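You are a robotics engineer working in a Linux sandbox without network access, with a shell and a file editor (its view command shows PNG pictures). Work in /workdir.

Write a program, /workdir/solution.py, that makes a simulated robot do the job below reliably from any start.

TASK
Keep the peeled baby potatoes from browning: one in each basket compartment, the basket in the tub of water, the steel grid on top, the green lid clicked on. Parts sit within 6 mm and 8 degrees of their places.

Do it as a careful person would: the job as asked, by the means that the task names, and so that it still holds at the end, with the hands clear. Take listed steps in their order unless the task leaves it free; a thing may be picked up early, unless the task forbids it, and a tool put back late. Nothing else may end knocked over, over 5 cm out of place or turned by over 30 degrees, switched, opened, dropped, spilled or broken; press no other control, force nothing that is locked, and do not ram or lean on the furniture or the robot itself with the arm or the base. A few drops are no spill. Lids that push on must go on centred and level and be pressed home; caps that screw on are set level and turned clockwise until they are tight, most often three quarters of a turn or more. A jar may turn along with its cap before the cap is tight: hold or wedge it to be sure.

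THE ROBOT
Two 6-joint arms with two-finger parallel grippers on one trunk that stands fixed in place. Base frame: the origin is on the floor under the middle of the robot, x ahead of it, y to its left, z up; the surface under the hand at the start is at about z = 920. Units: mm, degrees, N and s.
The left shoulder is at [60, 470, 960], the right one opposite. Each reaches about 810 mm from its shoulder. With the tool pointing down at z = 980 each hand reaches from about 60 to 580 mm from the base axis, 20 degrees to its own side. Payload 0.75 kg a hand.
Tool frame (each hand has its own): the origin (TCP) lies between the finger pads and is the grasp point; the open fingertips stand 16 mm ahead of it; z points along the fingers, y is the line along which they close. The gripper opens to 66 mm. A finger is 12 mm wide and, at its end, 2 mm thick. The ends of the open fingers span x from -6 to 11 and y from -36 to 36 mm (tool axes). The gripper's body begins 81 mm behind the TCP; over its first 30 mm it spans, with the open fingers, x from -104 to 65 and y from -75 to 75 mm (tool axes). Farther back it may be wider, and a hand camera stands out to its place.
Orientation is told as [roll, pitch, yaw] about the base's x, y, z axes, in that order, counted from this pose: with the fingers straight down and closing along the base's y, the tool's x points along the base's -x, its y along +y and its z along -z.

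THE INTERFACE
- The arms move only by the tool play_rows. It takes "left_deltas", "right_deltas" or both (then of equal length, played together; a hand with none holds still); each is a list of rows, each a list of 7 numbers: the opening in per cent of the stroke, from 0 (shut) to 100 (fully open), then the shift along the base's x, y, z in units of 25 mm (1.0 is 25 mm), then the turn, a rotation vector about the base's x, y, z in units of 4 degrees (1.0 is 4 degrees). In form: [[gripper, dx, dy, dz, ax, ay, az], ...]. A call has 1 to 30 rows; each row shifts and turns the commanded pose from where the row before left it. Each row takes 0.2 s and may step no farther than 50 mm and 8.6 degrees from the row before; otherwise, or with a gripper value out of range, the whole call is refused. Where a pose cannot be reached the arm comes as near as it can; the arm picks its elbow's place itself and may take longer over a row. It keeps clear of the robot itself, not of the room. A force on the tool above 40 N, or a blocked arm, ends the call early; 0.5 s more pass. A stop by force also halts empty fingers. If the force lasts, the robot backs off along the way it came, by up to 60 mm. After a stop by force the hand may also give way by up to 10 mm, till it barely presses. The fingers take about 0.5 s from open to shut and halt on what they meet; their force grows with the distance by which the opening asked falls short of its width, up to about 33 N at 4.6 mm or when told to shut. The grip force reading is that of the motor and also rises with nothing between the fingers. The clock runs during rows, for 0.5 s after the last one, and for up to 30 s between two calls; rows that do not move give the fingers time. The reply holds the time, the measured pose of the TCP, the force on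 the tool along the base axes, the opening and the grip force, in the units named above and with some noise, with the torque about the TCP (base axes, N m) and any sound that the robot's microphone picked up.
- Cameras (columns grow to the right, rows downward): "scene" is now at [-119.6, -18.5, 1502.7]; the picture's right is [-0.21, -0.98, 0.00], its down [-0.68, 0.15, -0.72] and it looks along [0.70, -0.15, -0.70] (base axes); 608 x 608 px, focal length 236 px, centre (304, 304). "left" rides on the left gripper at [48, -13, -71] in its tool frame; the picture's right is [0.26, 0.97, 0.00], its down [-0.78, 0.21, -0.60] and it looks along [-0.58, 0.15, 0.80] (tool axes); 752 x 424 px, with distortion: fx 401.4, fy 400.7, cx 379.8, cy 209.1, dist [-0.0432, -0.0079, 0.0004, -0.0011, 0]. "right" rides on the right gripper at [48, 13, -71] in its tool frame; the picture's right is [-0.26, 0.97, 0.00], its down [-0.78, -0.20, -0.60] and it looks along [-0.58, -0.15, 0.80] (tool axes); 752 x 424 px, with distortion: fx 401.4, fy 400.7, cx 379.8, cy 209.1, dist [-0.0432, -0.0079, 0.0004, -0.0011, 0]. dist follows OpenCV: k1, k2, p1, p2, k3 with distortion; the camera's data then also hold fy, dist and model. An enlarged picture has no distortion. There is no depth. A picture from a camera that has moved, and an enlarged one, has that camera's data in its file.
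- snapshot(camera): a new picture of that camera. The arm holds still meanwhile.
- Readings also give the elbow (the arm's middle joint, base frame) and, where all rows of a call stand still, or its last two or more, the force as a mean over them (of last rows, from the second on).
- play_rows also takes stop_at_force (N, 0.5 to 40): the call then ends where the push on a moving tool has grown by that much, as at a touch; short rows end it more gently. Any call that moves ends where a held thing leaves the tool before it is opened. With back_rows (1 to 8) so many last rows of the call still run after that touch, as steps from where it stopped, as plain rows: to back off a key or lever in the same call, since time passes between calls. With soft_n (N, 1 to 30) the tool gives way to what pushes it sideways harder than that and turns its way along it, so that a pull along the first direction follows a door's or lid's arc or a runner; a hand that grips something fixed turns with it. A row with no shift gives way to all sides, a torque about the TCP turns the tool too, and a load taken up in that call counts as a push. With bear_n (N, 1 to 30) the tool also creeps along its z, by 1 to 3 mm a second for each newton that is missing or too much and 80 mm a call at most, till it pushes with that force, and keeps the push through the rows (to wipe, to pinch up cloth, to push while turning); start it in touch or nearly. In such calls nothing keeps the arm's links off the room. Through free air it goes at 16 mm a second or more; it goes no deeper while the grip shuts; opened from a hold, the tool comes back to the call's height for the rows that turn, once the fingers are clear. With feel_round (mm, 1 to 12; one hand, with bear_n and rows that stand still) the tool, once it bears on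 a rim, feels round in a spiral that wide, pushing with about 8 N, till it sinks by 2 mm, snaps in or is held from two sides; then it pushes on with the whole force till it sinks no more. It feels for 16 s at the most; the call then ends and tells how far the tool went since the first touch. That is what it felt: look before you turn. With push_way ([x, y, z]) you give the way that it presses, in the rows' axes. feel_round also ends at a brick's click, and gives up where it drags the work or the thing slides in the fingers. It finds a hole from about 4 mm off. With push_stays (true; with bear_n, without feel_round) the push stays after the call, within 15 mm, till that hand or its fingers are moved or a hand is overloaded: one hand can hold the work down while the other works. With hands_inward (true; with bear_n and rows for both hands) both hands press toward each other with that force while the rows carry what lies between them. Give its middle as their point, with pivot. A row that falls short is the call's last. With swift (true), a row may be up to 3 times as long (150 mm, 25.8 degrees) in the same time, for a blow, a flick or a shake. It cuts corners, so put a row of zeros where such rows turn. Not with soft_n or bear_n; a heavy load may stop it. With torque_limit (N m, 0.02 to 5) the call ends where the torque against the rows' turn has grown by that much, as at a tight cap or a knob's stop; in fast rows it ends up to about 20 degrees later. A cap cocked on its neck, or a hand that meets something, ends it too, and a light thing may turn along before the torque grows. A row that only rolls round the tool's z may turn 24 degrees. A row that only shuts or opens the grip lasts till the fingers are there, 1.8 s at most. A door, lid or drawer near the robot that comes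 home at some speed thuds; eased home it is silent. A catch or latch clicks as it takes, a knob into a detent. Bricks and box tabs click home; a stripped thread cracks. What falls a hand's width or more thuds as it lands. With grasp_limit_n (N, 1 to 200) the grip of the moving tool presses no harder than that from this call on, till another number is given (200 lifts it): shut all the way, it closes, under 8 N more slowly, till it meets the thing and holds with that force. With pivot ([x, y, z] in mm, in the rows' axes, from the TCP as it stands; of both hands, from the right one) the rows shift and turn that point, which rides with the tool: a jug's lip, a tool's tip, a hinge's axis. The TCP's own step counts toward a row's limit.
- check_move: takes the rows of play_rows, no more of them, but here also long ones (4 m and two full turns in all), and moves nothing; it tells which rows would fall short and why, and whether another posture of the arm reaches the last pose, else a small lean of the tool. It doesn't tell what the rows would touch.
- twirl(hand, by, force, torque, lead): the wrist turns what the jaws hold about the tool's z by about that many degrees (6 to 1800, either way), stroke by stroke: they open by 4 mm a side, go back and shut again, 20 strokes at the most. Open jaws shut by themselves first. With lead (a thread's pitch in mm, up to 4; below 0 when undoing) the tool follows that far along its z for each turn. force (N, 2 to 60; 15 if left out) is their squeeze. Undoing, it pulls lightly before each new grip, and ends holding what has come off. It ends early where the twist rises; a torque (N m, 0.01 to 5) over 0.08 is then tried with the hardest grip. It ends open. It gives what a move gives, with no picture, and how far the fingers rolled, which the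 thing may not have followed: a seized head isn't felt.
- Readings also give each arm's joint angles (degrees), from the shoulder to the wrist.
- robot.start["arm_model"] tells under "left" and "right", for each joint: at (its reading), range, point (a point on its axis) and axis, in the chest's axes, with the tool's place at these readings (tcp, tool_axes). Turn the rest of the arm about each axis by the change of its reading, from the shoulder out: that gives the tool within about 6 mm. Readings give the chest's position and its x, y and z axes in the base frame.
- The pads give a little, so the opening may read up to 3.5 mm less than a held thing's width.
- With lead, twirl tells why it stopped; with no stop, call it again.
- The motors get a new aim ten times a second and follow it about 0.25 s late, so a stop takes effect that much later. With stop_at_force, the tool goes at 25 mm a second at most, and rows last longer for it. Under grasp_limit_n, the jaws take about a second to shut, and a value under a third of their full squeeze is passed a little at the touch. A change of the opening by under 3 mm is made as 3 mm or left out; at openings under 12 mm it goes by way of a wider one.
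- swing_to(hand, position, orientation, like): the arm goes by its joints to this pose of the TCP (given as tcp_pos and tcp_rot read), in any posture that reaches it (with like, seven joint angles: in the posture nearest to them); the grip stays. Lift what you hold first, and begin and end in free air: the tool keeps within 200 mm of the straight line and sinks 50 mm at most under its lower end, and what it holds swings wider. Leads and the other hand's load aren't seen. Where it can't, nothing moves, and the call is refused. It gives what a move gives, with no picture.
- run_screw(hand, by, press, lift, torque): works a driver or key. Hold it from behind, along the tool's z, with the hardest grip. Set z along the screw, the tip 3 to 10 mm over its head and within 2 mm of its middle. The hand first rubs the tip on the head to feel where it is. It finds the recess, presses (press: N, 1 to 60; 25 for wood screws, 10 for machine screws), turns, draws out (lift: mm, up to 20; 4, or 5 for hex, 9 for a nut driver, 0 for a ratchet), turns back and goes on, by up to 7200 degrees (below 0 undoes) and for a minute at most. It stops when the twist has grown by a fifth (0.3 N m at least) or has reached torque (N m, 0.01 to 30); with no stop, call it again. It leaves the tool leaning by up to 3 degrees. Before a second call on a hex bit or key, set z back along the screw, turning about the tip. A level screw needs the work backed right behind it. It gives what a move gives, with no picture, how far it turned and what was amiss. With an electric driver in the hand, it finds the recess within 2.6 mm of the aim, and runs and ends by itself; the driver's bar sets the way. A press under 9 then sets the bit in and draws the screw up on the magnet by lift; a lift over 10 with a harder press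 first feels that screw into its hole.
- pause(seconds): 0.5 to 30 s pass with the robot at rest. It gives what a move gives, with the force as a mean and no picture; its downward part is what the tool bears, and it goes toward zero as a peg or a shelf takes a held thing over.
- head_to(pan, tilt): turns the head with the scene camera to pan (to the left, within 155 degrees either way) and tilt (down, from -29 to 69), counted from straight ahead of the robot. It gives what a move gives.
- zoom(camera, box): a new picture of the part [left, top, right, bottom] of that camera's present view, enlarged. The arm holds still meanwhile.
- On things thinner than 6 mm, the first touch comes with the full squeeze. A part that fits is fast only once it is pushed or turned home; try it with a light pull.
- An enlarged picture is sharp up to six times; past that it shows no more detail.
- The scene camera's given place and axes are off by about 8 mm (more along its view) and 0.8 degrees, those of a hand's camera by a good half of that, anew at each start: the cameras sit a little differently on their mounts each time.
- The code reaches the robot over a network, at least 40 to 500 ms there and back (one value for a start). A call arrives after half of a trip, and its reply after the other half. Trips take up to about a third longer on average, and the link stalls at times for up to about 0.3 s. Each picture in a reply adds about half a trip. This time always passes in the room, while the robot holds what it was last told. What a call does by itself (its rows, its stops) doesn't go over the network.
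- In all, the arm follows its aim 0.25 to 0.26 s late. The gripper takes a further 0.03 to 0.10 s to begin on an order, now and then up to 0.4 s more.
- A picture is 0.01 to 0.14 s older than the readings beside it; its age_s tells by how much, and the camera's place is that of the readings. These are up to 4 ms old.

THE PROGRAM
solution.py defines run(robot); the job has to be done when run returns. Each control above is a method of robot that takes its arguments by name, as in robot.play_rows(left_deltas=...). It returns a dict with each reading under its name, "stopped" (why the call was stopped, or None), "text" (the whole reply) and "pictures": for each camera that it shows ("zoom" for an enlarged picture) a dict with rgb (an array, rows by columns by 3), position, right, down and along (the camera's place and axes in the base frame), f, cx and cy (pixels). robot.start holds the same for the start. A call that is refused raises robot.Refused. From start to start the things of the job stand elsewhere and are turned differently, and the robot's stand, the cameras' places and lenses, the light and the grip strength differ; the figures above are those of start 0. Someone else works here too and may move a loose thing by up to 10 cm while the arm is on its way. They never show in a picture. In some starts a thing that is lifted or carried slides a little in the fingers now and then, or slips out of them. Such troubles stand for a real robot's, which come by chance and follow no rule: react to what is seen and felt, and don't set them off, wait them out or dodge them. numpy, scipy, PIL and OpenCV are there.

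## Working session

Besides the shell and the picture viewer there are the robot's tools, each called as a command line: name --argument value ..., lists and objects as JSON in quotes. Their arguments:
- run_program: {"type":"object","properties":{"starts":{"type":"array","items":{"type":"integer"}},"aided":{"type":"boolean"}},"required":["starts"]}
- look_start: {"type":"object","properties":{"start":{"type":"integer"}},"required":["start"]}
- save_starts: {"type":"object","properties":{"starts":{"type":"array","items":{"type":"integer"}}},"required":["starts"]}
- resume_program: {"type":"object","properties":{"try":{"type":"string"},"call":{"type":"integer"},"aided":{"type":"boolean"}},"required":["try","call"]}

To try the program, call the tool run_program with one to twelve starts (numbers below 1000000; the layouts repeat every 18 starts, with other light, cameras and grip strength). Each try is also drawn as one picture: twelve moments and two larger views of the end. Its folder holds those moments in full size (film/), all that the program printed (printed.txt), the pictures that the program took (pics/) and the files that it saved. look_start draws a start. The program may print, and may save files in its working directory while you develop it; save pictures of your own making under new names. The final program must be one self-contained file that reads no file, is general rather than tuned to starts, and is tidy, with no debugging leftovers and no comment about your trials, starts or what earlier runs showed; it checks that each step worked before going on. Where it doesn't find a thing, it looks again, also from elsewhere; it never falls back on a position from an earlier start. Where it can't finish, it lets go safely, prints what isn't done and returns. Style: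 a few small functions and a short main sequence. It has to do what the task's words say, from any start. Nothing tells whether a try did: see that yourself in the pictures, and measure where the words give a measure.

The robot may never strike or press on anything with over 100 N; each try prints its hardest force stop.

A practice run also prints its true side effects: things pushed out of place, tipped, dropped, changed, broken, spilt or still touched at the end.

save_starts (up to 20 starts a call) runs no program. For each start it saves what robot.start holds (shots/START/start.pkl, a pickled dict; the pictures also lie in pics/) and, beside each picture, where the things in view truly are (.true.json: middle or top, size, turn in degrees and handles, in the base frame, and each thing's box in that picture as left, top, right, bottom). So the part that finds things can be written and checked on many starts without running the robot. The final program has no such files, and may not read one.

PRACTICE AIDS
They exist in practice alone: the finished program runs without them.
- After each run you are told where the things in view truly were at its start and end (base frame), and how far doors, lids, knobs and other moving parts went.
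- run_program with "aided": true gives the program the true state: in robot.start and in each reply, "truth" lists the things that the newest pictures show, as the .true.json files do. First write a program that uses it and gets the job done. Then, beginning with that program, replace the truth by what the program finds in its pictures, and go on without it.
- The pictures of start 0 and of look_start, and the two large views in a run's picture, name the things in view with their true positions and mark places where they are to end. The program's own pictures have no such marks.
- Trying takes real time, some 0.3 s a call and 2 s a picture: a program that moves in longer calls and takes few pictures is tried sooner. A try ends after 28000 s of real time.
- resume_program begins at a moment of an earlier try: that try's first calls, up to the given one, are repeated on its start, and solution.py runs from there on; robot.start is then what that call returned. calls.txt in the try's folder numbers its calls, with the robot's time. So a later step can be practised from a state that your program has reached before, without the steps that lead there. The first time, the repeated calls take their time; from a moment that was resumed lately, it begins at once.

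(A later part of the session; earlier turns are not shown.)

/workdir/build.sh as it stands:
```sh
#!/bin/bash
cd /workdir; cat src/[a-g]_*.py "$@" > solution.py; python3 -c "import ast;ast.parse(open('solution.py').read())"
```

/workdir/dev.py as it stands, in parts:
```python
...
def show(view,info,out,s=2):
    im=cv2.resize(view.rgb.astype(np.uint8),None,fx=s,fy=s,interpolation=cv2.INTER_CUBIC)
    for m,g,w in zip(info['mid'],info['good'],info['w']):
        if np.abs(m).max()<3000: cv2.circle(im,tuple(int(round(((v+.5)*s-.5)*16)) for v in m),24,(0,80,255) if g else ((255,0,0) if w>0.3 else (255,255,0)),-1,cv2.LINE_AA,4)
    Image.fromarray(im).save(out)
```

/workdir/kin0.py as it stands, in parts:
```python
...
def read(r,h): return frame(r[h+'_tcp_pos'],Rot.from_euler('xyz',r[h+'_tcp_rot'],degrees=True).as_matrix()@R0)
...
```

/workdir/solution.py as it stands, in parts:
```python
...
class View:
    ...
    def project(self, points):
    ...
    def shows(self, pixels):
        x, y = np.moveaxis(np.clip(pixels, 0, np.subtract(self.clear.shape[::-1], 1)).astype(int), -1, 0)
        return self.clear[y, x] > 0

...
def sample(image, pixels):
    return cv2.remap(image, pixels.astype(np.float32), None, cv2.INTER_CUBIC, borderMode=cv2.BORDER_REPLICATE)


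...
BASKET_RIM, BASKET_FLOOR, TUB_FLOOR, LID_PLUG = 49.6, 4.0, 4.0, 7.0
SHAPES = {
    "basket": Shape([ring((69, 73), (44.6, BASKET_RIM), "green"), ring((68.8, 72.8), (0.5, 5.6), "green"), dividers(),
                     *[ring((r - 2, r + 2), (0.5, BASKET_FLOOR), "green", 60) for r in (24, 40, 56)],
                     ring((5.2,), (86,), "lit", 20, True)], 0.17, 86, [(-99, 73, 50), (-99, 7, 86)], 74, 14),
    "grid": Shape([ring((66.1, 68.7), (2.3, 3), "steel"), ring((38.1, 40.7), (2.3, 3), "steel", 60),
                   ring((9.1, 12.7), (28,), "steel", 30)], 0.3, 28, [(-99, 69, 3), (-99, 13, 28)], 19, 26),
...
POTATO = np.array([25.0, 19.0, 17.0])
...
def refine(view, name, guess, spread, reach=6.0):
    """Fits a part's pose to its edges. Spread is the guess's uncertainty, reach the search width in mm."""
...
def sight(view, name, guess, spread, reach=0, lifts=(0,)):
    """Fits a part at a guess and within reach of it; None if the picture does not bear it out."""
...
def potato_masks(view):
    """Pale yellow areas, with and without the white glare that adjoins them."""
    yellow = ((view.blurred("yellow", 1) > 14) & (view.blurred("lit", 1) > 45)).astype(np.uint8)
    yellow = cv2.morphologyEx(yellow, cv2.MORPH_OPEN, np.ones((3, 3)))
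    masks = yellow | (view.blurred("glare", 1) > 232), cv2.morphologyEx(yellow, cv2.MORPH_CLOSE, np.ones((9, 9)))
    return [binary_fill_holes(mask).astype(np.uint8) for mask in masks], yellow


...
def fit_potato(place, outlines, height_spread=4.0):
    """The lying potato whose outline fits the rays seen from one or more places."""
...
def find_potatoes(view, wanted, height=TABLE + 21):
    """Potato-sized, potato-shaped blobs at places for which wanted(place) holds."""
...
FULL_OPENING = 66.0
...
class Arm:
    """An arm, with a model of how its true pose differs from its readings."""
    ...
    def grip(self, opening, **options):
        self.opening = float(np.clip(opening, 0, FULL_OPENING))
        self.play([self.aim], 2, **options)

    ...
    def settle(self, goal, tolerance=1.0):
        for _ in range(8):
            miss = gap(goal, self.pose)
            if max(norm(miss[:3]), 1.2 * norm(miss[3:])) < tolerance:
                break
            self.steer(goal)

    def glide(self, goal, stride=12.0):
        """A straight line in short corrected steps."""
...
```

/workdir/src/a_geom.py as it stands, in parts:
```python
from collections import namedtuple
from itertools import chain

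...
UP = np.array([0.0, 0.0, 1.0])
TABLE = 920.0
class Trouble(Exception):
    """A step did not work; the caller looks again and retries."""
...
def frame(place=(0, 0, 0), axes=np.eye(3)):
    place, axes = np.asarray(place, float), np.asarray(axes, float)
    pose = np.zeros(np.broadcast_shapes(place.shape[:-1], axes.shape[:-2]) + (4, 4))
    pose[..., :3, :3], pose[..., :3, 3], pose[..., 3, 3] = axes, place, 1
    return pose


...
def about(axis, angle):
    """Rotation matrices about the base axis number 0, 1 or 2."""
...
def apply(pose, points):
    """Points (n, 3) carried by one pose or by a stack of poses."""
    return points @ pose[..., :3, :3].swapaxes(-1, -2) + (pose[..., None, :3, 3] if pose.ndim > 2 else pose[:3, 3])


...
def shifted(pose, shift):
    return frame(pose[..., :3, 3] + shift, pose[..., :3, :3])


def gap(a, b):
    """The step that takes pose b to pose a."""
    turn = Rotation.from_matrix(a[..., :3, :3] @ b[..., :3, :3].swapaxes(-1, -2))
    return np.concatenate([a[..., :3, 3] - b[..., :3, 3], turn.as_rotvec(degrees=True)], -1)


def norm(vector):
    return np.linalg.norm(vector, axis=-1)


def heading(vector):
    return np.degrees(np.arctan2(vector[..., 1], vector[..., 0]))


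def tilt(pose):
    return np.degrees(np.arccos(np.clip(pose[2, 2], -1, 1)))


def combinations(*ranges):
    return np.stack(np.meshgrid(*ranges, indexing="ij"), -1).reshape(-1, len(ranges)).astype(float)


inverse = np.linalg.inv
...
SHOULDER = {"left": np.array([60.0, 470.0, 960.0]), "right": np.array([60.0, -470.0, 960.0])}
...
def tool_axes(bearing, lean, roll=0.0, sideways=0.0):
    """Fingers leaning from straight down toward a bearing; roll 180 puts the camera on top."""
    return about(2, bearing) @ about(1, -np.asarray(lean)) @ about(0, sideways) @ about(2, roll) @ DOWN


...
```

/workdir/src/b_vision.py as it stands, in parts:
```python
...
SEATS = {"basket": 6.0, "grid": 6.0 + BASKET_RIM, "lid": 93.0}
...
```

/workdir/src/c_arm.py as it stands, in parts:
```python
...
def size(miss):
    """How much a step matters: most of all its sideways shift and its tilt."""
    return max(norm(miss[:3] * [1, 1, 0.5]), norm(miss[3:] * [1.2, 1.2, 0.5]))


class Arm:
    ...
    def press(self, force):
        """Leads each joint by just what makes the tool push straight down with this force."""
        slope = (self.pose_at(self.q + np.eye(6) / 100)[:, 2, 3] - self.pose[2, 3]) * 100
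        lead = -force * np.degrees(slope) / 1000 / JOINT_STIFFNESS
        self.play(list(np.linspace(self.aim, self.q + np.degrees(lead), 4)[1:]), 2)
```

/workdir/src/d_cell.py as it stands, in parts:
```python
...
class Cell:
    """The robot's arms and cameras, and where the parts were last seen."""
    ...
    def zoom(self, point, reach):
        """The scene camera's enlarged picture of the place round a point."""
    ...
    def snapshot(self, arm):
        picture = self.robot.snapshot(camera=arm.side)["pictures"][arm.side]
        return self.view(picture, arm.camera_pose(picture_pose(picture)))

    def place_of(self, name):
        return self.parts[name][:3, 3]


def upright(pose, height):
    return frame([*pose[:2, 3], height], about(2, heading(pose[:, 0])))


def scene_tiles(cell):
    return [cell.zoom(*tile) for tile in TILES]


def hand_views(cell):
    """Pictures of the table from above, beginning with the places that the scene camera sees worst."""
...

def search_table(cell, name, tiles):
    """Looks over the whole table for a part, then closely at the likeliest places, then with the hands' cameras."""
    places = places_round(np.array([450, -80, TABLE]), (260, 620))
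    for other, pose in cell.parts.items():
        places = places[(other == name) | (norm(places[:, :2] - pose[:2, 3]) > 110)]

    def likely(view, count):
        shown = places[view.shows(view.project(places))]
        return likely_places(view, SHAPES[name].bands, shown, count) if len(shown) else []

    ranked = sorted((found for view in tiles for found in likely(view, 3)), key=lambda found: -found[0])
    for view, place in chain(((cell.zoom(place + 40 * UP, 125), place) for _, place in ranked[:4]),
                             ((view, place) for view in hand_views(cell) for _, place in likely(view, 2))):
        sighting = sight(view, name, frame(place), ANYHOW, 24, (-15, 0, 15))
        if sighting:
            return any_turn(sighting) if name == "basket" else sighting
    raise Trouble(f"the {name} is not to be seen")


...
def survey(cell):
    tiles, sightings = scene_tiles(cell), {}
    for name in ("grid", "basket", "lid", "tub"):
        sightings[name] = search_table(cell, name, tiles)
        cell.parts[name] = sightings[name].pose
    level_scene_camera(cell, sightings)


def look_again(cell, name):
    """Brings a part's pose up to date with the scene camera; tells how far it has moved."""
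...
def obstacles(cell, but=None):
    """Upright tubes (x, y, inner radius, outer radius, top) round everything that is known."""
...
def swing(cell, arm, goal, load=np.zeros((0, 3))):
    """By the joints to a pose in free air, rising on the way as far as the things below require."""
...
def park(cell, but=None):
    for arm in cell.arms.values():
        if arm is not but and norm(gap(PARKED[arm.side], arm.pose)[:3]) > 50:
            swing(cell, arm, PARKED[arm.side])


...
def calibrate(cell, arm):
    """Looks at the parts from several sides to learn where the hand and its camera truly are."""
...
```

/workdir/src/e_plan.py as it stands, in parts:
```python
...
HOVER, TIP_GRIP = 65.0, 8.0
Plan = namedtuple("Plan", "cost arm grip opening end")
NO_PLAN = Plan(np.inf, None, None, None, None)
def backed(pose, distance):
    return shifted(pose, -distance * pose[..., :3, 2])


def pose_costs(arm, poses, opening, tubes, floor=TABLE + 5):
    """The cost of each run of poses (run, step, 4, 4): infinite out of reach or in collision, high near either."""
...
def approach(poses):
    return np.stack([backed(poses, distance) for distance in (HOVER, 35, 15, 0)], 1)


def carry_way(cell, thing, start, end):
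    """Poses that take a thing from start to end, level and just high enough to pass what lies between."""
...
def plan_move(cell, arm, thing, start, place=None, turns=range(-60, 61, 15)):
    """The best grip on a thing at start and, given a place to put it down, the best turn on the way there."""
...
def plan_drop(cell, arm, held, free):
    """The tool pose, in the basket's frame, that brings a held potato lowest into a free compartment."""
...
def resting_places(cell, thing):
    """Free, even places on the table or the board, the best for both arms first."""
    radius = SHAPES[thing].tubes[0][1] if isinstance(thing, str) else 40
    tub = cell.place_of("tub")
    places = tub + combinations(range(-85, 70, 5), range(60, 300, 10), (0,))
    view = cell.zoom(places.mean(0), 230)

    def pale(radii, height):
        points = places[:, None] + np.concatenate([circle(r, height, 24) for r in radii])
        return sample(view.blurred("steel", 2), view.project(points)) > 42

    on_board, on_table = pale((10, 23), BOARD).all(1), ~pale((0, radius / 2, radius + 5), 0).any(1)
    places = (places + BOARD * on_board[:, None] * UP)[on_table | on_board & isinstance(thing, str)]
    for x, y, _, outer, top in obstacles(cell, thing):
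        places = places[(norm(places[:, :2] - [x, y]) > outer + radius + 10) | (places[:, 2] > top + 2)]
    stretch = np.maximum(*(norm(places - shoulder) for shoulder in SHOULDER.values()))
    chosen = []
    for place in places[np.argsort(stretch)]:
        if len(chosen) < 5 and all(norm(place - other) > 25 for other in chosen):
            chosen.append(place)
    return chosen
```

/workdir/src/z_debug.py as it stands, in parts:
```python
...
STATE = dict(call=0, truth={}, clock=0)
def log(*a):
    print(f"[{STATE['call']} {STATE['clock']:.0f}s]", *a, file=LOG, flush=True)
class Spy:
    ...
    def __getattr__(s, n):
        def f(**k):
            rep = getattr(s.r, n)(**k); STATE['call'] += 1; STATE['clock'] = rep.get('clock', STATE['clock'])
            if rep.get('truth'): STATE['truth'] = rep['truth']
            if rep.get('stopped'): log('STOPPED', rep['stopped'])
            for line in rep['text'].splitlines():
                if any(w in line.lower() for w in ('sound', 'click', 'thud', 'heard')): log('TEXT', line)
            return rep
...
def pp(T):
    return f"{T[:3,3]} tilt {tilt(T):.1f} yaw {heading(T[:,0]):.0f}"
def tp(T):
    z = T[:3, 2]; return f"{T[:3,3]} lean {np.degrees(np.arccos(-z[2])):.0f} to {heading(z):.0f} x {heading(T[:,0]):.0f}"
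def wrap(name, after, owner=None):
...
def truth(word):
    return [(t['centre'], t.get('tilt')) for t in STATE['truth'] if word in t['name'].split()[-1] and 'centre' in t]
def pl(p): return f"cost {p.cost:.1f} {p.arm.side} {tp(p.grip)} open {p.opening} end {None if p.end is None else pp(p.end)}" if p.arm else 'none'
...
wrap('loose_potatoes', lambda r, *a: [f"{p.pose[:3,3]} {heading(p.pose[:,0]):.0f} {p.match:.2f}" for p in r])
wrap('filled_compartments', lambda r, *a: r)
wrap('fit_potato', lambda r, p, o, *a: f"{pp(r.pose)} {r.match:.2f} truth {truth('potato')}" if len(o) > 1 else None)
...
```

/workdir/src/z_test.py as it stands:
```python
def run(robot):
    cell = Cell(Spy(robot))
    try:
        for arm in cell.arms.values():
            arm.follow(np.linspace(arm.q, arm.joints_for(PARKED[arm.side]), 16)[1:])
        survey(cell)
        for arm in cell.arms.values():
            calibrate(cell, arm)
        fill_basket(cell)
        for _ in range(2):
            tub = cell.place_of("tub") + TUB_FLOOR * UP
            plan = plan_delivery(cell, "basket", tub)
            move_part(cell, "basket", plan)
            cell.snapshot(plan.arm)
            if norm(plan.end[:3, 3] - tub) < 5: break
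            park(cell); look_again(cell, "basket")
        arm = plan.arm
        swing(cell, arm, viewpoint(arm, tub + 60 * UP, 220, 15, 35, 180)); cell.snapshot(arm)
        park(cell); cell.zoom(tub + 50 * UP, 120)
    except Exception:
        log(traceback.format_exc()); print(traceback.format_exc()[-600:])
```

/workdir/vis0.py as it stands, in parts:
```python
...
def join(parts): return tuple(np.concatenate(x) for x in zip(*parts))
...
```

```bash
cd /workdir; python3 - <<'EOF'
def sub(path, old, new, count=1):
    s=open(path).read(); assert old in s, (path, old); open(path,'w').write(s.replace(old,new,count))
d='src/d_cell.py'
sub(d,'''def search_table(cell, name, tiles):''','''def search_table(cell, name, tiles, taken=()):''')
sub(d,'''    for other, pose in cell.parts.items():
        places = places[(other == name) | (norm(places[:, :2] - pose[:2, 3]) > 110)]
''','''    for other in taken:
        places = places[norm((places - cell.place_of(other))[:, :2]) > 110]
''')
sub(d,"search_table(cell, name, tiles)\n        cell.parts","search_table(cell, name, tiles, list(sightings))\n        cell.parts")
e='src/e_plan.py'
s=open(e).read()
s=s.replace('''    return chosen
''','''    return [place + (0 if isinstance(thing, str) else POTATO[1]) * UP for place in chosen]


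def cheapest(plans):
    return min(plans, key=lambda plan: plan.cost, default=NO_PLAN)


def plan_step(cell, thing, start, finish):
    """The plan finish(arm, start) of either arm if it is good, else a move to where the other arm can take over."""
    arms = cell.arms.values()
    options = [cheapest(finish(arm, start) for arm in arms)]
    for rest in resting_places(cell, thing) if options[0].cost > 9 else ():
        first = cheapest(plan_move(cell, arm, thing, start, rest) for arm in arms)
        if first.cost < np.inf:
            second = cheapest(finish(arm, first.end) for arm in arms)
            options.append(first._replace(cost=max(first.cost, second.cost) + 4))
    return cheapest(options)


def plan_fetch(cell, potato, free):
    def finish(arm, start):
        plan = plan_move(cell, arm, potato, start)
        return plan._replace(cost=plan.cost + plan_drop(cell, arm, inverse(plan.grip), free).cost - 12) if plan.cost < np.inf else plan

    return plan_step(cell, potato, potato.pose, finish)


def plan_press(cell, arm):
    """The tool pose, in the lid's frame, that sets the shut fingertips on its knob."""
    bearing, lean = combinations(range(0, 360, 10), range(-55, 56, 5)).T
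    grips = backed(frame(SHAPES["lid"].height * UP, tool_axes(bearing, lean)), 16)
    costs = (lean / 15) ** 2 + pose_costs(arm, approach(cell.parts["lid"] @ grips), 0, obstacles(cell, "lid"))
    return Plan(costs.min(), arm, grips[costs.argmin()], 0, None)
''').replace("if len(chosen) < 5 and","if len(chosen) < 3 and")
open(e,'w').write(s)
EOF
cat > src/f_job.py <<'EOF'


# ---------------------------------------------------------------- taking, carrying and letting go

def hover_over(cell, plan, pose):
    """Brings the planned hand in front of a thing, with the other hand out of the way."""
    if plan.cost == np.inf:
        raise Trouble("neither hand can get at it")
    park(cell, but=plan.arm)
    swing(cell, plan.arm, backed(pose @ plan.grip, HOVER))
    plan.arm.settle(backed(pose @ plan.grip, HOVER), 3)


def grasp(plan, thing, pose, width, force):
    """Goes in, shuts the fingers and makes sure that they hold something of about this width."""
    arm = plan.arm
    arm.opening = plan.opening
    arm.glide(pose @ plan.grip)
    arm.settle(pose @ plan.grip, 1.2)
    arm.grip(0, grasp_limit_n=force)
    if not 0.7 * width < arm.width < 1.25 * width + 2:
        raise Trouble(f"the {arm.side} hand closed to {arm.width:.0f} mm, not on {width:.0f} mm")
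    arm.load, arm.held, arm.taken_from = thing, inverse(arm.pose) @ pose, pose


def carry(cell, arm, end):
    """Takes the load to just above its end pose; gives the pose there."""
    way = carry_way(cell, arm.load, arm.pose @ arm.held, end)
    for pose in way:
        arm.glide(pose @ inverse(arm.held), 30)
    return way[-1]


def lower(arm, end):
    goal = shifted(end, 2 * UP) @ inverse(arm.held)
    arm.glide(goal, 9)
    arm.settle(goal, 1.8)


def release(cell, arm):
    if isinstance(arm.load, str):
        cell.parts[arm.load] = arm.pose @ arm.held
    arm.load = None
    arm.grip(arm.width + 14)
    arm.glide(backed(arm.pose, HOVER), 15)


def let_go(cell, arm):
    """After a failed step: puts back whatever the hand still holds, and draws the hand back."""
    if arm.load is not None:
        with suppress(Trouble):
            arm.grip(0)
            if arm.width > 8:
                carry(cell, arm, arm.taken_from)
        with suppress(Trouble):
            if arm.width > 8:
                lower(arm, upright(arm.pose @ arm.held, arm.taken_from[2, 3]))
    if arm.load is not None or arm.pose[2, 3] < TABLE + 150:
        with suppress(Trouble):
            release(cell, arm)


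# ---------------------------------------------------------------- potatoes

def free_compartments(cell):
    """The compartments of the basket in which no potato shows."""
    look_again(cell, "basket")
    basket = cell.parts["basket"]
    view = cell.zoom(basket[:3, 3] + 30 * UP, 110)
    spots = combinations(range(6, 62, 2), range(6, 62, 2), (32,))
    spots = spots[norm(spots[:, :2]) < 64]
    pixels = view.project(np.stack([apply(basket @ frame(axes=about(2, 90 * k)), spots) for k in range(4)]))
    shares = sample(potato_masks(view)[0][0], pixels).mean(1)
    return [k for k in range(4) if shares[k] < 0.12]


def misses(cell, place):
    return sum(norm(place - other) < 25 for other in cell.missed)


def loose_potatoes(cell, views):
    """The potatoes outside the basket that these views show."""
    def wanted(place):
        return (-170 < place[0] - cell.place_of("tub")[0] < 240 and -650 < place[1] < 520 and misses(cell, place) < 3
                and all(norm((place - cell.place_of(name))[:2]) > 85 for name in ("basket", "tub")))

    found = []
    for potato in sorted((p for view in views for p in find_potatoes(view, wanted)), key=lambda p: -p.match):
        if all(norm(potato.pose[:3, 3] - other.pose[:3, 3]) > 28 for other in found):
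            found.append(potato)
    return found


def choose_potato(cell, free):
    """The potato to fetch next and the plan for it; the hands' cameras search where the scene camera shows none."""
    for views in chain([scene_tiles(cell)], ([view] for view in hand_views(cell))):
        cell.potatoes, best = loose_potatoes(cell, views), (NO_PLAN, None)
        for potato in sorted(cell.potatoes, key=lambda p: norm(p.pose[:3, 3] - cell.place_of("basket"))):
            plan = plan_fetch(cell, potato, free)
            doubt = 5 * misses(cell, potato.pose[:3, 3]) + 100 * max(0.75 - potato.match, 0)
            best = min(best, (plan._replace(cost=plan.cost + doubt), potato), key=lambda pair: pair[0].cost)
            if best[0].cost < 5:
                break
        if best[1]:
            return best
    raise Trouble("no loose potato is to be seen within reach")


def take_potato(cell, plan, potato):
    place = potato.pose[:3, 3]
    cell.missed.append(place)
    plan.arm.opening = plan.opening
    hover_over(cell, plan, potato.pose)
    near = find_potatoes(cell.snapshot(plan.arm), lambda seen: norm(seen - place) < 15, place[2])
    if not near:
        raise Trouble("the potato is not where it was")
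    both = fit_potato(place, potato.outlines + near[0].outlines)
    pose = frame((both if both.match > 0.6 else near[0]).pose[:3, 3], potato.pose[:3, :3])
    grasp(plan, potato, pose, 2 * POTATO[1], 15)
    cell.missed.pop()
    cell.potatoes = [other for other in cell.potatoes if other is not potato]


def drop_in_basket(cell, arm, free):
    """Carries the held potato low into a free compartment and lets it go there."""
    arm.glide(shifted(arm.pose, 40 * UP), 20)
    for _ in range(4):
        plan = plan_drop(cell, arm, arm.held, free)
        if plan.cost == np.inf:
            raise Trouble("no compartment is in reach")
        above = shifted(plan.grip, (90 - (plan.grip @ arm.held)[2, 3]) * UP)
        swing(cell, arm, cell.parts["basket"] @ above, apply(arm.held, np.r_[np.diag(POTATO), -np.diag(POTATO)]))
        arm.settle(cell.parts["basket"] @ above, 3)
        if look_again(cell, "basket") < 8:
            break
    basket = cell.parts["basket"]
    arm.settle(basket @ above, 1.5)
    arm.glide(basket @ plan.grip, 9)
    arm.settle(basket @ plan.grip, 1.5)
    arm.load = None
    arm.grip(arm.width + 9)
    arm.glide(basket @ above, 12)


def fill_basket(cell):
    """True if the basket is full; else brings one more potato nearer."""
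    free = free_compartments(cell)
    if not free:
        cell.potatoes = []
        return True
    plan, potato = choose_potato(cell, free)
    take_potato(cell, plan, potato)
    if plan.end is None:
        drop_in_basket(cell, plan.arm, free)
    else:
        carry(cell, plan.arm, plan.end)
        lower(plan.arm, plan.end)
        release(cell, plan.arm)


# ---------------------------------------------------------------- basket, grid and lid

def take_part(cell, plan, name):
    arm, shape, pose = plan.arm, SHAPES[name], cell.parts[name]
    if arm:
        arm.opening = FULL_OPENING
    hover_over(cell, plan, pose)
    seen = sight(cell.snapshot(arm), name, pose, [5, 5, 5, 2, 2, 2], 12)
    handle = shape.grip_height * UP
    if not seen or norm(apply(seen.pose, handle) - apply(pose, handle)) > 10:
        raise Trouble(f"the {name} is not where it was")
    grasp(plan, name, shifted(pose, apply(seen.pose, handle) - apply(pose, handle)), shape.grip_width, 200)
    arm.held = shifted(arm.held, apply(arm.held, handle) * [0, -1, 0])


def line_up(cell, arm, goal):
    """Moves the hand until the scene camera sees the held part at the goal."""
    for _ in range(5):
        arm.settle(goal @ inverse(arm.held))
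        guess = arm.pose @ arm.held
        seen = sight(cell.zoom(guess[:3, 3] + 20 * UP, 115), arm.load, guess, [4, 4, 4, 5, 5, 5], 15, (-10, 0))
        if not seen:
            raise Trouble(f"the {arm.load} is not seen in the hand")
        arm.held = inverse(arm.pose) @ seen.pose
        if size(gap(seen.pose, guess)) < 1.5:
            return


def deliver(cell, name, seat):
    """Puts a part on its seat in the tub or, where no hand reaches both, down on the way there."""
    plan = plan_step(cell, name, cell.parts[name], lambda arm, start: plan_move(cell, arm, name, start, seat))
    take_part(cell, plan, name)
    above = carry(cell, plan.arm, plan.end)
    if norm(plan.end[:3, 3] - seat) < 1 and look_again(cell, "tub") > 3:
        raise Trouble("the tub has been moved")
    line_up(cell, plan.arm, above)
    lower(plan.arm, plan.end)
    release(cell, plan.arm)


def seat_in_tub(cell, name):
    look_again(cell, "tub")
    return upright(cell.parts["tub"], TABLE + SEATS[name])[:3, 3]


def find_post(cell):
    """Finds the sunken basket by the dry end of its post, which refraction does not displace."""
    seat = seat_in_tub(cell, "basket")
    view = cell.zoom(seat + 60 * UP, 110)
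    facing = frame(seat, about(2, heading(seat - view.pose[:3, 3])))
    seen = max((refine(view, "post", shifted(facing, shift), [5, 5, 0.3, 0.2, 0.2], 4)
                for shift in combinations((-4, 0, 4), (-4, 0, 4), (0,))), key=lambda sighting: sighting.match)
    if seen.match > SHAPES["post"].least_match and norm(seen.pose[:3, 3] - seat) < 7:
        cell.parts["basket"] = seen.pose
        return True


def sink_basket(cell):
    """True if the basket stands in the tub; else moves it nearer."""
    if find_post(cell):
        return True
    if fill_basket(cell):
        deliver(cell, "basket", seat_in_tub(cell, "basket"))


def lay_grid(cell):
    """True if the grid lies on the basket; else moves it nearer."""
    look_again(cell, "grid")
    grid, seat = cell.parts["grid"], seat_in_tub(cell, "grid")
    if norm((grid[:3, 3] - seat)[:2]) < 14 and grid[2, 3] - seat[2] < 14 and tilt(grid) < 5:
        return True
    if not find_post(cell):
        raise Trouble("the basket's post is not to be seen")
    deliver(cell, "grid", cell.place_of("basket") + BASKET_RIM * UP)


def press_lid(cell):
    """Presses the knob with the shut fingertips, harder and harder, until the lid clicks."""
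    plan = cheapest(plan_press(cell, arm) for arm in cell.arms.values())
    arm, touch = plan.arm, cell.parts["lid"] @ plan.grip
    arm.opening = 0
    hover_over(cell, plan, cell.parts["lid"])
    arm.glide(shifted(touch, 8 * UP))
    arm.settle(shifted(touch, 8 * UP))
    arm.glide(shifted(touch, -2 * UP), 4)
    for force in (10, 16, 22, 28, 34):
        arm.press(force)
        if "click" in arm.heard:
            break
    arm.press(0)
    arm.glide(backed(arm.pose, HOVER), 15)


def close_lid(cell):
    """True if the lid is home; else moves it nearer or presses it."""
    look_again(cell, "lid")
    lid = cell.parts["lid"]
    if norm((lid - cell.parts["tub"])[:2, 3]) > 5:
        deliver(cell, "lid", seat_in_tub(cell, "lid") + 4 * UP)
    elif any("click" in arm.heard for arm in cell.arms.values()):
        return True
    else:
        press_lid(cell)
EOF
cat > src/g_main.py <<'EOF'


# ---------------------------------------------------------------- the job

def get_ready(cell):
    survey(cell)
    for arm in cell.arms.values():
        calibrate(cell, arm)
    return True


def persist(cell, step, rounds):
    """Repeats a step, each time from a fresh look with the hands clear, until it sees its work done."""
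    for _ in range(rounds):
        try:
            park(cell)
            if step(cell):
                return True
        except (Trouble, cell.robot.Refused) as trouble:
            print(f"Starting the step anew: {trouble}.")
            for arm in cell.arms.values():
                let_go(cell, arm)
    return False


STEPS = [("finding the parts", get_ready, 3), ("a potato in each compartment", fill_basket, 18),
         ("the basket in the tub", sink_basket, 10), ("the grid on top", lay_grid, 9), ("the lid clicked on", close_lid, 10)]


def run(robot):
    cell = Cell(robot)
    for done, (_, step, rounds) in enumerate(STEPS):
        if not persist(cell, step, rounds):
            print("Not done:", "; ".join(name for name, _, _ in STEPS[done:]))
            with suppress(Trouble):
                park(cell)
            return
    print("Done: the potatoes are under water, under the grid and the lid.")
EOF
sed -i 's/^from itertools import chain/from contextlib import suppress\nfrom itertools import chain/' src/a_geom.py
python3 - <<'EOF'
s=open('/workdir/src/z_debug.py').read()
i=s.index("wrap('filled_compartments'")
s=s[:i]+'''wrap('free_compartments', lambda r, *a: r)
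wrap('fit_potato', lambda r, p, o, *a: f"{pp(r.pose)} {r.match:.2f} truth {truth('potato')}" if len(o) > 1 else None)
wrap('grasp', lambda r, plan, *a: f"{pl(plan)} held {plan.arm.held[:3,3]}")
wrap('plan_drop', lambda r, *a: pl(r))
wrap('plan_step', lambda r, *a: pl(r))
wrap('plan_press', lambda r, *a: pl(r))
wrap('resting_places', lambda r, *a: r)
wrap('line_up', lambda r, c, arm, g: f"miss {gap(g, arm.pose @ arm.held)}")
wrap('find_post', lambda r, c: f"{r} {pp(c.parts['basket'])} tub {c.place_of('tub')} truth {truth('basket')} {truth('tub')}")
wrap('look_again', lambda r, c, n: f"{n} moved {r:.1f} {pp(c.parts[n])}")
wrap('let_go', lambda r, c, arm: arm.side)
wrap('press', lambda r, arm, f: f"{f} N {tp(arm.pose)} lead {arm.aim-arm.q} force {STATE['force'][arm.side]}", Arm)
SERVO = []
_play = Arm.play
def play(self, *a, **k):
    _play(self, *a, **k)
    SERVO.append((self.side, self.aim, self.q, STATE['force'][self.side], STATE['torque'][self.side]))
Arm.play = play
_run = run
_print = print
def print(*a, **k):
    _print(*a, **k)
    if 'file' not in k: log('PRINT', *a)
def run(robot):
    try: _run(Spy(robot))
    except Exception:
        log(traceback.format_exc()); print(traceback.format_exc()[-600:])
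    pickle.dump(SERVO, open('servo.pkl', 'wb'))
'''
s=s.replace("            if rep.get('stopped')","""            if 'left_wrist_force' in rep:
                STATE['force'] = {s: np.array(rep[s + '_wrist_force']) for s in SHOULDER}; STATE['torque'] = {s: np.array(rep[s + '_ft_torque']) for s in SHOULDER}
            if rep.get('stopped')""")
open('/workdir/src/z_debug.py','w').write(s)
EOF
rm src/z_test.py; ./build.sh src/z_debug.py; python3 -m pyflakes solution.py 2>&1 | head; python3 -c "exec(open('solution.py').read())"; rm -f log.txt
```

```text
python3.13: No module named pyflakes
```

run_program --starts '[0]' --aided true

```text
start 0: the program ran to its end; ended at 822 s after 568 calls; force stops 9, the hardest at 52 N; side effects: none; picture: runs/008_start0/film.png
truly, at the start (base frame, mm): soaking basket middle [471.0, 162.0, 963.0], turned -87.0 degrees; baby potato middle [316.0, 170.0, 945.0], turned -4.0 degrees; baby potato middle [337.0, 79.0, 945.0], turned -173.0 degrees; baby potato middle [321.0, 20.0, 945.0], turned -178.0 degrees; baby potato middle [277.0, -45.0, 940.0], turned -156.0 degrees; steel sinker grid middle [464.0, -13.0, 934.0], turned -99.0 degrees; soaking tub lid middle [442.0, -502.0, 938.0], turned 83.0 degrees; glass soaking tub middle [395.0, -190.0, 970.0], turned -90.0 degrees; narrow prep board middle [319.0, 58.0, 924.0], turned -88.0 degrees; measuring jug middle [630.0, -50.0, 992.0], turned -90.0 degrees
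truly, at the end (base frame, mm): soaking basket middle [394.0, -190.0, 969.0], turned -85.0 degrees; baby potato middle [425.0, -161.0, 946.0], turned 47.0 degrees; baby potato middle [371.0, -217.0, 947.0], turned -140.0 degrees; baby potato middle [427.0, -219.0, 947.0], turned -38.0 degrees; baby potato middle [366.0, -154.0, 946.0], turned -44.0 degrees; steel sinker grid middle [395.0, -190.0, 990.0], turned -102.0 degrees; soaking tub lid middle [395.0, -190.0, 1031.0], turned 83.0 degrees; glass soaking tub middle [395.0, -190.0, 970.0], turned -90.0 degrees; cloth drawer middle [459.0, -450.0, 781.0], slid to 0.0 (shut 0.0, open 350.0)
truly, parts that move: cloth drawer slides from 0 (shut) to 350 (open) mm: 0 at the start, 0 to 0 on the way, 0 at the end
Starting the step anew: the right arm stopped: stopped in row 5 (right hand): the force on the tool passed its limit at 40 N (the readings are from after the stop); the commanded pose is now the measured one.
Starting the step anew: the right arm stopped: stopped in row 3 (right hand): the force on the tool passed its limit at 50 N (the readings are from after the stop); the commanded pose is now the measured one.
Starting the step anew: the right arm stopped: stopped in row 4 (right hand): the force on the tool passed its limit at 48 N (the readings are from after the stop); the commanded pose is now the measured one.
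Starting the step anew: the right arm stopped: stopped in row 4 (right hand): the force on the tool passed its limit at 48 N (the readings are from after the stop); the commanded pose is now the measured one.
Starting the step anew: the right arm stopped: stopped in row 3 (right hand): the force on the tool passed its limit at 52 N (the readings are from after the stop); the commanded pose is now the measured one.
Starting the step anew: the right arm stopped: stopped in row 3 (right hand): the force on the tool passed its limit at 52 N (the readings are from after the stop); the commanded pose is now the measured one.
Starting the step anew: the right arm stopped: stopped in row 3 (right hand): the force on the tool passed its limit at 45 N (the readings are from after the stop); the commanded pose is now the measured one.
Starting the step anew: the right arm stopped: stopped in row 3 (right hand): the force on the tool passed its limit at 49 N (the readings are from after the stop); the commanded pose is now the measured one.
Starting the step anew: the right arm stopped: stopped in row 4 (right hand): the force on the tool passed its limit at 47 N (the readings are from after the stop); the commanded pose is now the measured one.
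Not done: the lid clicked on
```

```bash
cd /workdir; grep -n "find_post" runs/008_start0/log.txt | cut -c1-200; awk '/find_post True/{c++} c>=1' runs/008_start0/log.txt | grep -v "glide right.*1[01][0-9][0-9].* w [23]" | cut -c1-230 | head -90
```

```text
175:[188 304s] find_post None [452.6 166.5 919.8] tilt 0.0 yaw 5 tub [ 383.5 -188.6  920.1] truth [([464.0, 165.0, 963.0], 0)] [([395.0, -190.0, 970.0], 0)] (2 calls 2.1s)
212:[229 359s] find_post None [299.    1.3 928.4] tilt 0.3 yaw 5 tub [ 383.5 -188.6  920.1] truth [([311.0, 0.0, 971.0], 0)] [([395.0, -190.0, 970.0], 0)] (2 calls 2.5s)
248:[279 420s] find_post True [ 381.6 -188.   926. ] tilt 0.0 yaw -19 tub [ 383.8 -188.5  919.9] truth [([393.0, -189.0, 969.0], 0)] [([395.0, -190.0, 970.0], 0)] (2 calls 3.7s)
255:[283 420s] find_post True [ 381.8 -187.9  926. ] tilt 0.0 yaw -19 tub [ 383.7 -188.7  919.9] truth [([393.0, -189.0, 969.0], 0)] [([395.0, -190.0, 970.0], 0)] (2 calls 3.5s)
[279 420s] find_post True [ 381.6 -188.   926. ] tilt 0.0 yaw -19 tub [ 383.8 -188.5  919.9] truth [([393.0, -189.0, 969.0], 0)] [([395.0, -190.0, 970.0], 0)] (2 calls 3.7s)
[280 420s] sight grid match 0.88 [452.3 -11.2 920.5] tilt 0.1 yaw 0 off [-0.   0.1  0.3  0.   0.1  0. ] sd [1.2 0.4 1.2 0.3 0.3] truth [([464.0, -13.0, 934.0], 0)] (0 calls 0.2s)
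[280 420s] look_again grid moved 0.4 [452.6 -11.2 920.1] tilt 0.1 yaw 0 (1 calls 1.7s)
[281 420s] sight rim match 0.60 [ 384.  -188.6  919.8] tilt 0.2 yaw 0 off [ 0.1 -0.1 -0.1 -0.   0.   0. ] sd [2.7 1.2 2.2 0.3 0.3] truth [] (0 calls 0.0s)
[281 420s] look_again tub moved 0.1 [ 383.8 -188.4  919.9] tilt 0.1 yaw 0 (1 calls 1.6s)
[282 420s] sight rim match 0.62 [ 383.9 -188.8  919.8] tilt 0.2 yaw 0 off [ 0.1 -0.4 -0.1 -0.1 -0.1  0. ] sd [2.2 1.  1.8 0.3 0.3] truth [] (0 calls 0.0s)
[282 420s] look_again tub moved 0.3 [ 383.7 -188.7  919.9] tilt 0.2 yaw 0 (1 calls 1.5s)
[283 420s] find_post True [ 381.8 -187.9  926. ] tilt 0.0 yaw -19 tub [ 383.7 -188.7  919.9] truth [([393.0, -189.0, 969.0], 0)] [([395.0, -190.0, 970.0], 0)] (2 calls 3.5s)
[283 420s] plan_step cost 4.4 right [-1.9 -1.6 24.4] lean 25 to 40 x -140 open 56 end [ 381.8 -187.9  975.6] tilt 0.0 yaw 0 (0 calls 0.3s)
[285 430s] swing right [ 429.8  -30.6 1003.5] lean 25 to 40 x -140 q [50. 27. 65. -4. 63.  8.] miss [ 5.1  3.2 -1.8 -0.1  0.  -0.2] (2 calls 14.6s)
[286 431s] settle right miss [ 2.2 -0.3 -1.4 -0.3  0.3 -0.2] lead [ 0.1  0.7 -2.  -0.7  0.8  0.3] (1 calls 2.1s)
[287 431s] sight grid match 0.83 [453.2 -11.7 918.6] tilt 0.2 yaw 0 off [ 0.6 -0.5 -1.5 -0.2  0.   0. ] sd [0.5 0.4 0.5 0.3 0.3] truth [([464.0, -13.0, 934.0], 0)] (0 calls 0.1s)
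[293 437s] glide right [451.3 -13.3 943. ] lean 25 to 40 x -140 miss [-0.5 -0.2 -0.1 -0.   0.1  0.2] w 56.1 (6 calls 11.8s)
[293 437s] settle right miss [-0.5 -0.2 -0.1 -0.   0.1  0.2] lead [-0.   0.6 -1.9 -0.4  0.3  0.3] (0 calls 0.0s)
[294 438s] grip right width 24.6 (1 calls 3.9s)
[294 438s] grasp cost 4.4 right [-1.9 -1.6 24.4] lean 25 to 40 x -140 open 56 end [ 381.8 -187.9  975.6] tilt 0.0 yaw 0 held [ 9.6  0.4 22.9] (7 calls 15.7s)
[308 457s] sight rim match 0.44 [ 383.4 -188.8  919.6] tilt 0.2 yaw 0 off [-0.3 -0.1 -0.3 -0.   0.1 -0. ] sd [3.3 1.5 2.2 0.5 0.6] truth [] (0 calls 0.0s)
[308 457s] look_again tub moved 0.9 [ 382.9 -188.4  919.8] tilt 0.1 yaw 0 (1 calls 1.7s)
[308 457s] settle right miss [-0.6  0.3 -0.6 -0.   0.2  0.1] lead [ 0.1 -1.  -0.2 -0.6 -0.6  0.4] (0 calls 0.0s)
[309 457s] sight grid match 0.68 [ 381.4 -187.3 1035.4] tilt 0.2 yaw -0 off [-1.1  0.8  0.9  0.2  0.3  0. ] sd [1.2 0.6 1.1 0.4 0.4] truth [([394.0, -189.0, 1048.0], 0)] (0 calls 0.0s)
[309 457s] line_up miss [ 0.4 -0.6 -1.5 -0.2 -0.1  0.1] (1 calls 1.9s)
[316 465s] settle right miss [-0.7 -0.3 -0.9  0.4  0.3  0.1] lead [ 0.3  0.4 -0.3 -0.8 -0.5  0.7] (0 calls 0.0s)
[317 466s] grip right width 38.4 (1 calls 8.2s)
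[323 477s] swing right [ 300. -517. 1160.] lean 0 to 0 x 180 q [-12. -17.  87.   1. 109. -15.] miss [ 1.3  1.7 -6.2  0.4  0.5  0.8] (1 calls 8.9s)
[324 477s] sight grid match 0.36 [ 384.4 -188.8  979.3] tilt 0.8 yaw -0 off [ 1.8 -1.1  0.7  0.3 -0.5  0. ] sd [1.6 0.7 1.6 0.5 0.4] truth [([395.0, -190.0, 990.0], 0)] (0 calls 0.1s)
[324 477s] look_again grid moved 2.2 [ 384.4 -188.8  979.3] tilt 0.8 yaw -0 (1 calls 1.4s)
[325 477s] sight rim match 0.61 [ 383.7 -188.7  919.8] tilt 0.1 yaw 0 off [ 0.8 -0.3  0.  -0.1 -0.2  0. ] sd [2.5 1.1 2.  0.3 0.3] truth [] (0 calls 0.0s)
[325 477s] look_again tub moved 0.8 [ 383.7 -188.7  919.9] tilt 0.1 yaw 0 (1 calls 1.5s)
[326 477s] sight lid match 0.83 [ 430.7 -500.3  919.4] tilt 0.1 yaw -0 off [ 0.  -0.2 -0.3 -0.1 -0.   0. ] sd [1.1 1.  1.2 0.2 0.2] truth [([442.0, -502.0, 938.0], 0)] (0 calls 0.0s)
[326 477s] look_again lid moved 0.4 [ 430.3 -499.9  919.8] tilt 0.0 yaw -0 (1 calls 1.0s)
[327 477s] sight rim match 0.62 [ 384.  -188.8  919.7] tilt 0.2 yaw 0 off [ 0.3 -0.1 -0.2 -0.1 -0.   0. ] sd [2.3 1.  1.9 0.3 0.3] truth [] (0 calls 0.0s)
[327 477s] look_again tub moved 0.1 [ 383.8 -188.7  919.9] tilt 0.2 yaw 0 (1 calls 1.4s)
[327 477s] plan_step cost 0.0 right [ 0.  0. 31.] lean 0 to 0 x -40 open 62 end [ 383.8 -188.7 1017. ] tilt 0.0 yaw -0 (0 calls 0.6s)
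[328 484s] swing right [ 430.3 -499.9 1015.8] lean 0 to -115 x -40 q [  -5.    5.   92.    0.   84. -148.] miss [ 1.4 -0.5 -2.9  0.8 -0.7  0.1] (1 calls 10.8s)
[328 484s] settle right miss [ 1.4 -0.5 -2.9  0.8 -0.7  0.1] lead [ 0.2 -0.5  0.8  0.1 -1.7 -0.2] (0 calls 0.0s)
[329 484s] sight lid match 0.87 [ 430.2 -499.9  919.4] tilt 0.2 yaw -0 off [-0.1 -0.  -0.4  0.2  0.1  0. ] sd [0.4 0.5 0.5 0.3 0.3] truth [([442.0, -502.0, 938.0], 0)] (0 calls 0.0s)
[335 491s] glide right [ 430.3 -500.   950.4] lean 0 to -115 x -40 miss [ 0.1  0.3 -0.1  0.1 -0.1  0. ] w 61.9 (6 calls 10.3s)
[335 491s] settle right miss [ 0.1  0.3 -0.1  0.1 -0.1  0. ] lead [-0.2 -0.1  0.9  0.7 -2.1 -0.3] (0 calls 0.0s)
[336 493s] grip right width 28.6 (1 calls 4.0s)
[336 493s] grasp cost 0.0 right [ 0.  0. 31.] lean 0 to 0 x -40 open 62 end [ 383.8 -188.7 1017. ] tilt 0.0 yaw -0 held [ 0.6 -0.5 30. ] (7 calls 14.3s)
[337 494s] glide right [ 429.6 -500.1  974.4] lean 0 to 124 x -40 miss [ 1.8 -0.1 11.8 -0.2 -1.5  0.2] w 28.6 (1 calls 3.7s)
[338 496s] glide right [ 426.  -476.1  974.4] lean 0 to 124 x -40 miss [-1.1  1.  -1.3 -0.1 -0.  -0.1] w 28.6 (1 calls 3.5s)
[339 497s] glide right [ 422.5 -452.1  974.4] lean 0 to 124 x -40 miss [-1.2 -0.3 -2.6 -0.1  0.3 -0.1] w 28.6 (1 calls 3.7s)
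[340 498s] glide right [ 418.9 -428.2  974.4] lean 0 to 124 x -40 miss [-0.1  0.1  0.4 -0.1 -0.   0.1] w 28.6 (1 calls 4.0s)
[341 500s] glide right [ 415.4 -404.2  974.4] lean 0 to 124 x -40 miss [0.1 0.1 0.3 0.  0.1 0.2] w 28.6 (1 calls 4.0s)
[353 515s] sight rim match 0.25 [ 383.4 -189.1  919.9] tilt 0.1 yaw 0 off [-0.4 -0.4  0.1 -0.   0.   0. ] sd [3.9 2.1 7.5 1.  2.6] truth [] (0 calls 0.0s)
[353 515s] look_again tub moved 0.8 [ 383.  -188.7  920. ] tilt 0.0 yaw 0 (1 calls 1.4s)
[353 515s] settle right miss [-0.4 -0.5  0.1  0.1 -0.1  0. ] lead [ 0.2 -0.8  0.6 -0.5 -1.8  0.4] (0 calls 0.0s)
[354 515s] sight lid match 0.79 [ 384.4 -187.6 1042.6] tilt 0.3 yaw -0 off [0.2 0.7 0.7 0.3 0.1 0. ] sd [1.1 0.5 1.  0.2 0.3] truth [([396.0, -189.0, 1061.0], 0)] (0 calls 0.0s)
[354 515s] line_up miss [-0.6 -1.1 -0.6 -0.2 -0.1  0. ] (1 calls 1.9s)
[357 519s] settle right miss [-0.8 -0.1  0.4  0.3  0.  -0.1] lead [ 0.2 -1.5  1.3 -0.4 -2.2  0.5] (0 calls 0.0s)
[358 520s] grip right width 42.6 (1 calls 6.1s)
[363 526s] glide right [ 383.9 -188.6 1110.1] lean 0 to -102 x -40 miss [-0.  -0.  -0.7 -0.1  0.   0.1] w 42.6 (5 calls 13.6s)
[364 533s] swing right [ 300. -517. 1160.] lean 0 to 0 x 180 q [-12. -16.  88.   1. 108. -16.] miss [-3.2  0.9 -0.6  0.   0.8 -0.3] (1 calls 12.2s)
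[365 533s] sight lid match 0.81 [ 383.6 -188.3 1014.5] tilt 0.1 yaw 0 off [-1.   0.4 -4.1  0.3  0.1  0. ] sd [1.1 0.5 1.  0.2 0.2] truth [([395.0, -190.0, 1032.0], 0)] (0 calls 0.0s)
[365 533s] look_again lid moved 4.2 [ 383.6 -188.3 1014.5] tilt 0.1 yaw 0 (1 calls 1.0s)
[365 533s] plan_press cost inf left [13.1  0.  45.2] lean 55 to 180 x 180 open 0 end None (0 calls 0.0s)
[365 533s] plan_press cost 0.1 right [-1.4  0.  51.9] lean 5 to 0 x 180 open 0 end None (0 calls 0.1s)
[366 538s] swing right [ 376.8 -188.5 1131.2] lean 5 to 1 x -180 q [ 42.  13.  58.  -3. 104.  38.] miss [ 3.6  1.1 -0.2  0.2  0.4  0.2] (1 calls 9.3s)
[367 539s] settle right miss [ 0.9 -0.9  0.1  0.   0.5  0.2] lead [-0.2  0.4 -0.8 -0.   0.3 -0.1] (1 calls 2.0s)
[372 544s] glide right [ 382.3 -188.4 1074.4] lean 5 to 1 x -180 miss [ 0.1  0.3 -0.3  0.1 -0.   0.1] w 0.0 (5 calls 11.2s)
[372 544s] settle right miss [ 0.1  0.3 -0.3  0.1 -0.   0.1] lead [-0.2 -0.8 -0.5 -0.   0.1 -0.4] (0 calls 0.0s)
[375 547s] glide right [ 382.3 -188.4 1064.4] lean 5 to 1 x -180 miss [-0.2  0.1 -2.1 -0.5  0.3 -0.4] w 0.0 (3 calls 8.9s)
[376 549s] STOPPED stopped in row 5 (right hand): the force on the tool passed its limit at 40 N (the readings are from after the stop); the commanded pose is now the measured one
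[376 549s] TEXT heard: snap
[376 549s] press TROUBLE the right arm stopped: stopped in row 5 (right hand): the force on the tool passed its limit at 40 N (the readings are from after the stop); the commanded pose is now the measured one
[376 549s] PRINT Starting the step anew: the right arm stopped: stopped in row 5 (right hand): the force on the tool passed its limit at 40 N (the readings are from after the stop); the commanded pose is now the measured one.
[376 549s] let_go left (0 calls 0.0s)
[377 550s] grip right width 14.1 (1 calls 3.7s)
[382 556s] glide right [ 375.5 -189.6 1130.1] lean 5 to 11 x -180 miss [-0.4 -0.6  0.1 -0.  -0.  -0.1] w 14.1 (5 calls 8.2s)
[382 556s] let_go right (6 calls 11.9s)
[383 561s] swing right [ 300. -517. 1160.] lean 0 to 0 x 180 q [-12. -15.  86.   2. 109. -15.] miss [-4.7  0.6 -2.7 -0.6 -0.2  0.2] (1 calls 5.9s)
[384 561s] sight lid match 0.81 [ 383.3 -188.6 1013.4] tilt 0.1 yaw 0 off [-0.3 -0.3 -1.1 -0.   0.   0. ] sd [1.1 0.5 1.  0.2 0.2] truth [([395.0, -190.0, 1031.0], 0)] (0 calls 0.1s)
[384 561s] look_again lid moved 1.1 [ 383.3 -188.6 1013.4] tilt 0.1 yaw 0 (1 calls 1.4s)
[384 561s] plan_press cost inf left [13.1  0.  45.2] lean 55 to 180 x 180 open 0 end None (0 calls 0.0s)
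[384 561s] plan_press cost 0.1 right [-1.4  0.  51.9] lean 5 to 0 x 180 open 0 end None (0 calls 0.1s)
[385 566s] swing right [ 376.5 -188.8 1130.1] lean 5 to 1 x -180 q [ 42.  13.  59.  -3. 104.  37.] miss [ 4.7  1.9  0.2  0.6  0.1 -0.3] (1 calls 7.3s)
[386 567s] settle right miss [ 1.4  0.3 -0.   0.3  0.1 -0.2] lead [ 0.1 -0.1  0.2  0.1 -0.4  0.2] (1 calls 1.6s)
[391 572s] glide right [ 382.  -188.7 1073.3] lean 5 to 1 x -180 miss [-0.2  0.2 -0.3 -0.2  0.1 -0.1] w 0.0 (5 calls 7.6s)
[391 572s] settle right miss [-0.2  0.2 -0.3 -0.2  0.1 -0.1] lead [-0.1 -1.   0.4  0.3 -0.2  0.1] (0 calls 0.0s)
[394 575s] glide right [ 382.  -188.7 1063.3] lean 5 to 1 x -180 miss [-0.1  0.3 -1.9 -0.2 -0.   0.2] w 0.0 (3 calls 6.3s)
[395 577s] press 10 N [ 382.6 -189.4 1064.9] lean 5 to 5 x 180 lead [0.2 3.1 2.1 0.4 0.9 0.2] force [ 4.6  3.9 31.4] (1 calls 8.1s)
[396 578s] STOPPED stopped in row 3 (right hand): the force on the tool passed its limit at 50 N (the readings are from after the stop); the commanded pose is now the measured one
[396 578s] press TROUBLE the right arm stopped: stopped in row 3 (right hand): the force on the tool passed its limit at 50 N (the readings are from after the stop); the commanded pose is now the measured one
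[396 578s] PRINT Starting the step anew: the right arm stopped: stopped in row 3 (right hand): the force on the tool passed its limit at 50 N (the readings are from after the stop); the commanded pose is now the measured one.
[396 578s] let_go left (0 calls 0.0s)
[397 579s] grip right width 14.1 (1 calls 3.4s)
[402 585s] glide right [ 376.3 -189.6 1130.2] lean 5 to 7 x 180 miss [-0.2  0.4 -0.3 -0.  -0.  -0. ] w 14.1 (5 calls 7.1s)
[402 585s] let_go right (6 calls 10.6s)
[403 590s] swing right [ 300. -517. 1160.] lean 0 to 0 x 180 q [-12. -15.  86.   2. 109. -15.] miss [-5.6  0.3 -1.3 -0.6 -0.2 -0.1] (1 calls 6.8s)
```

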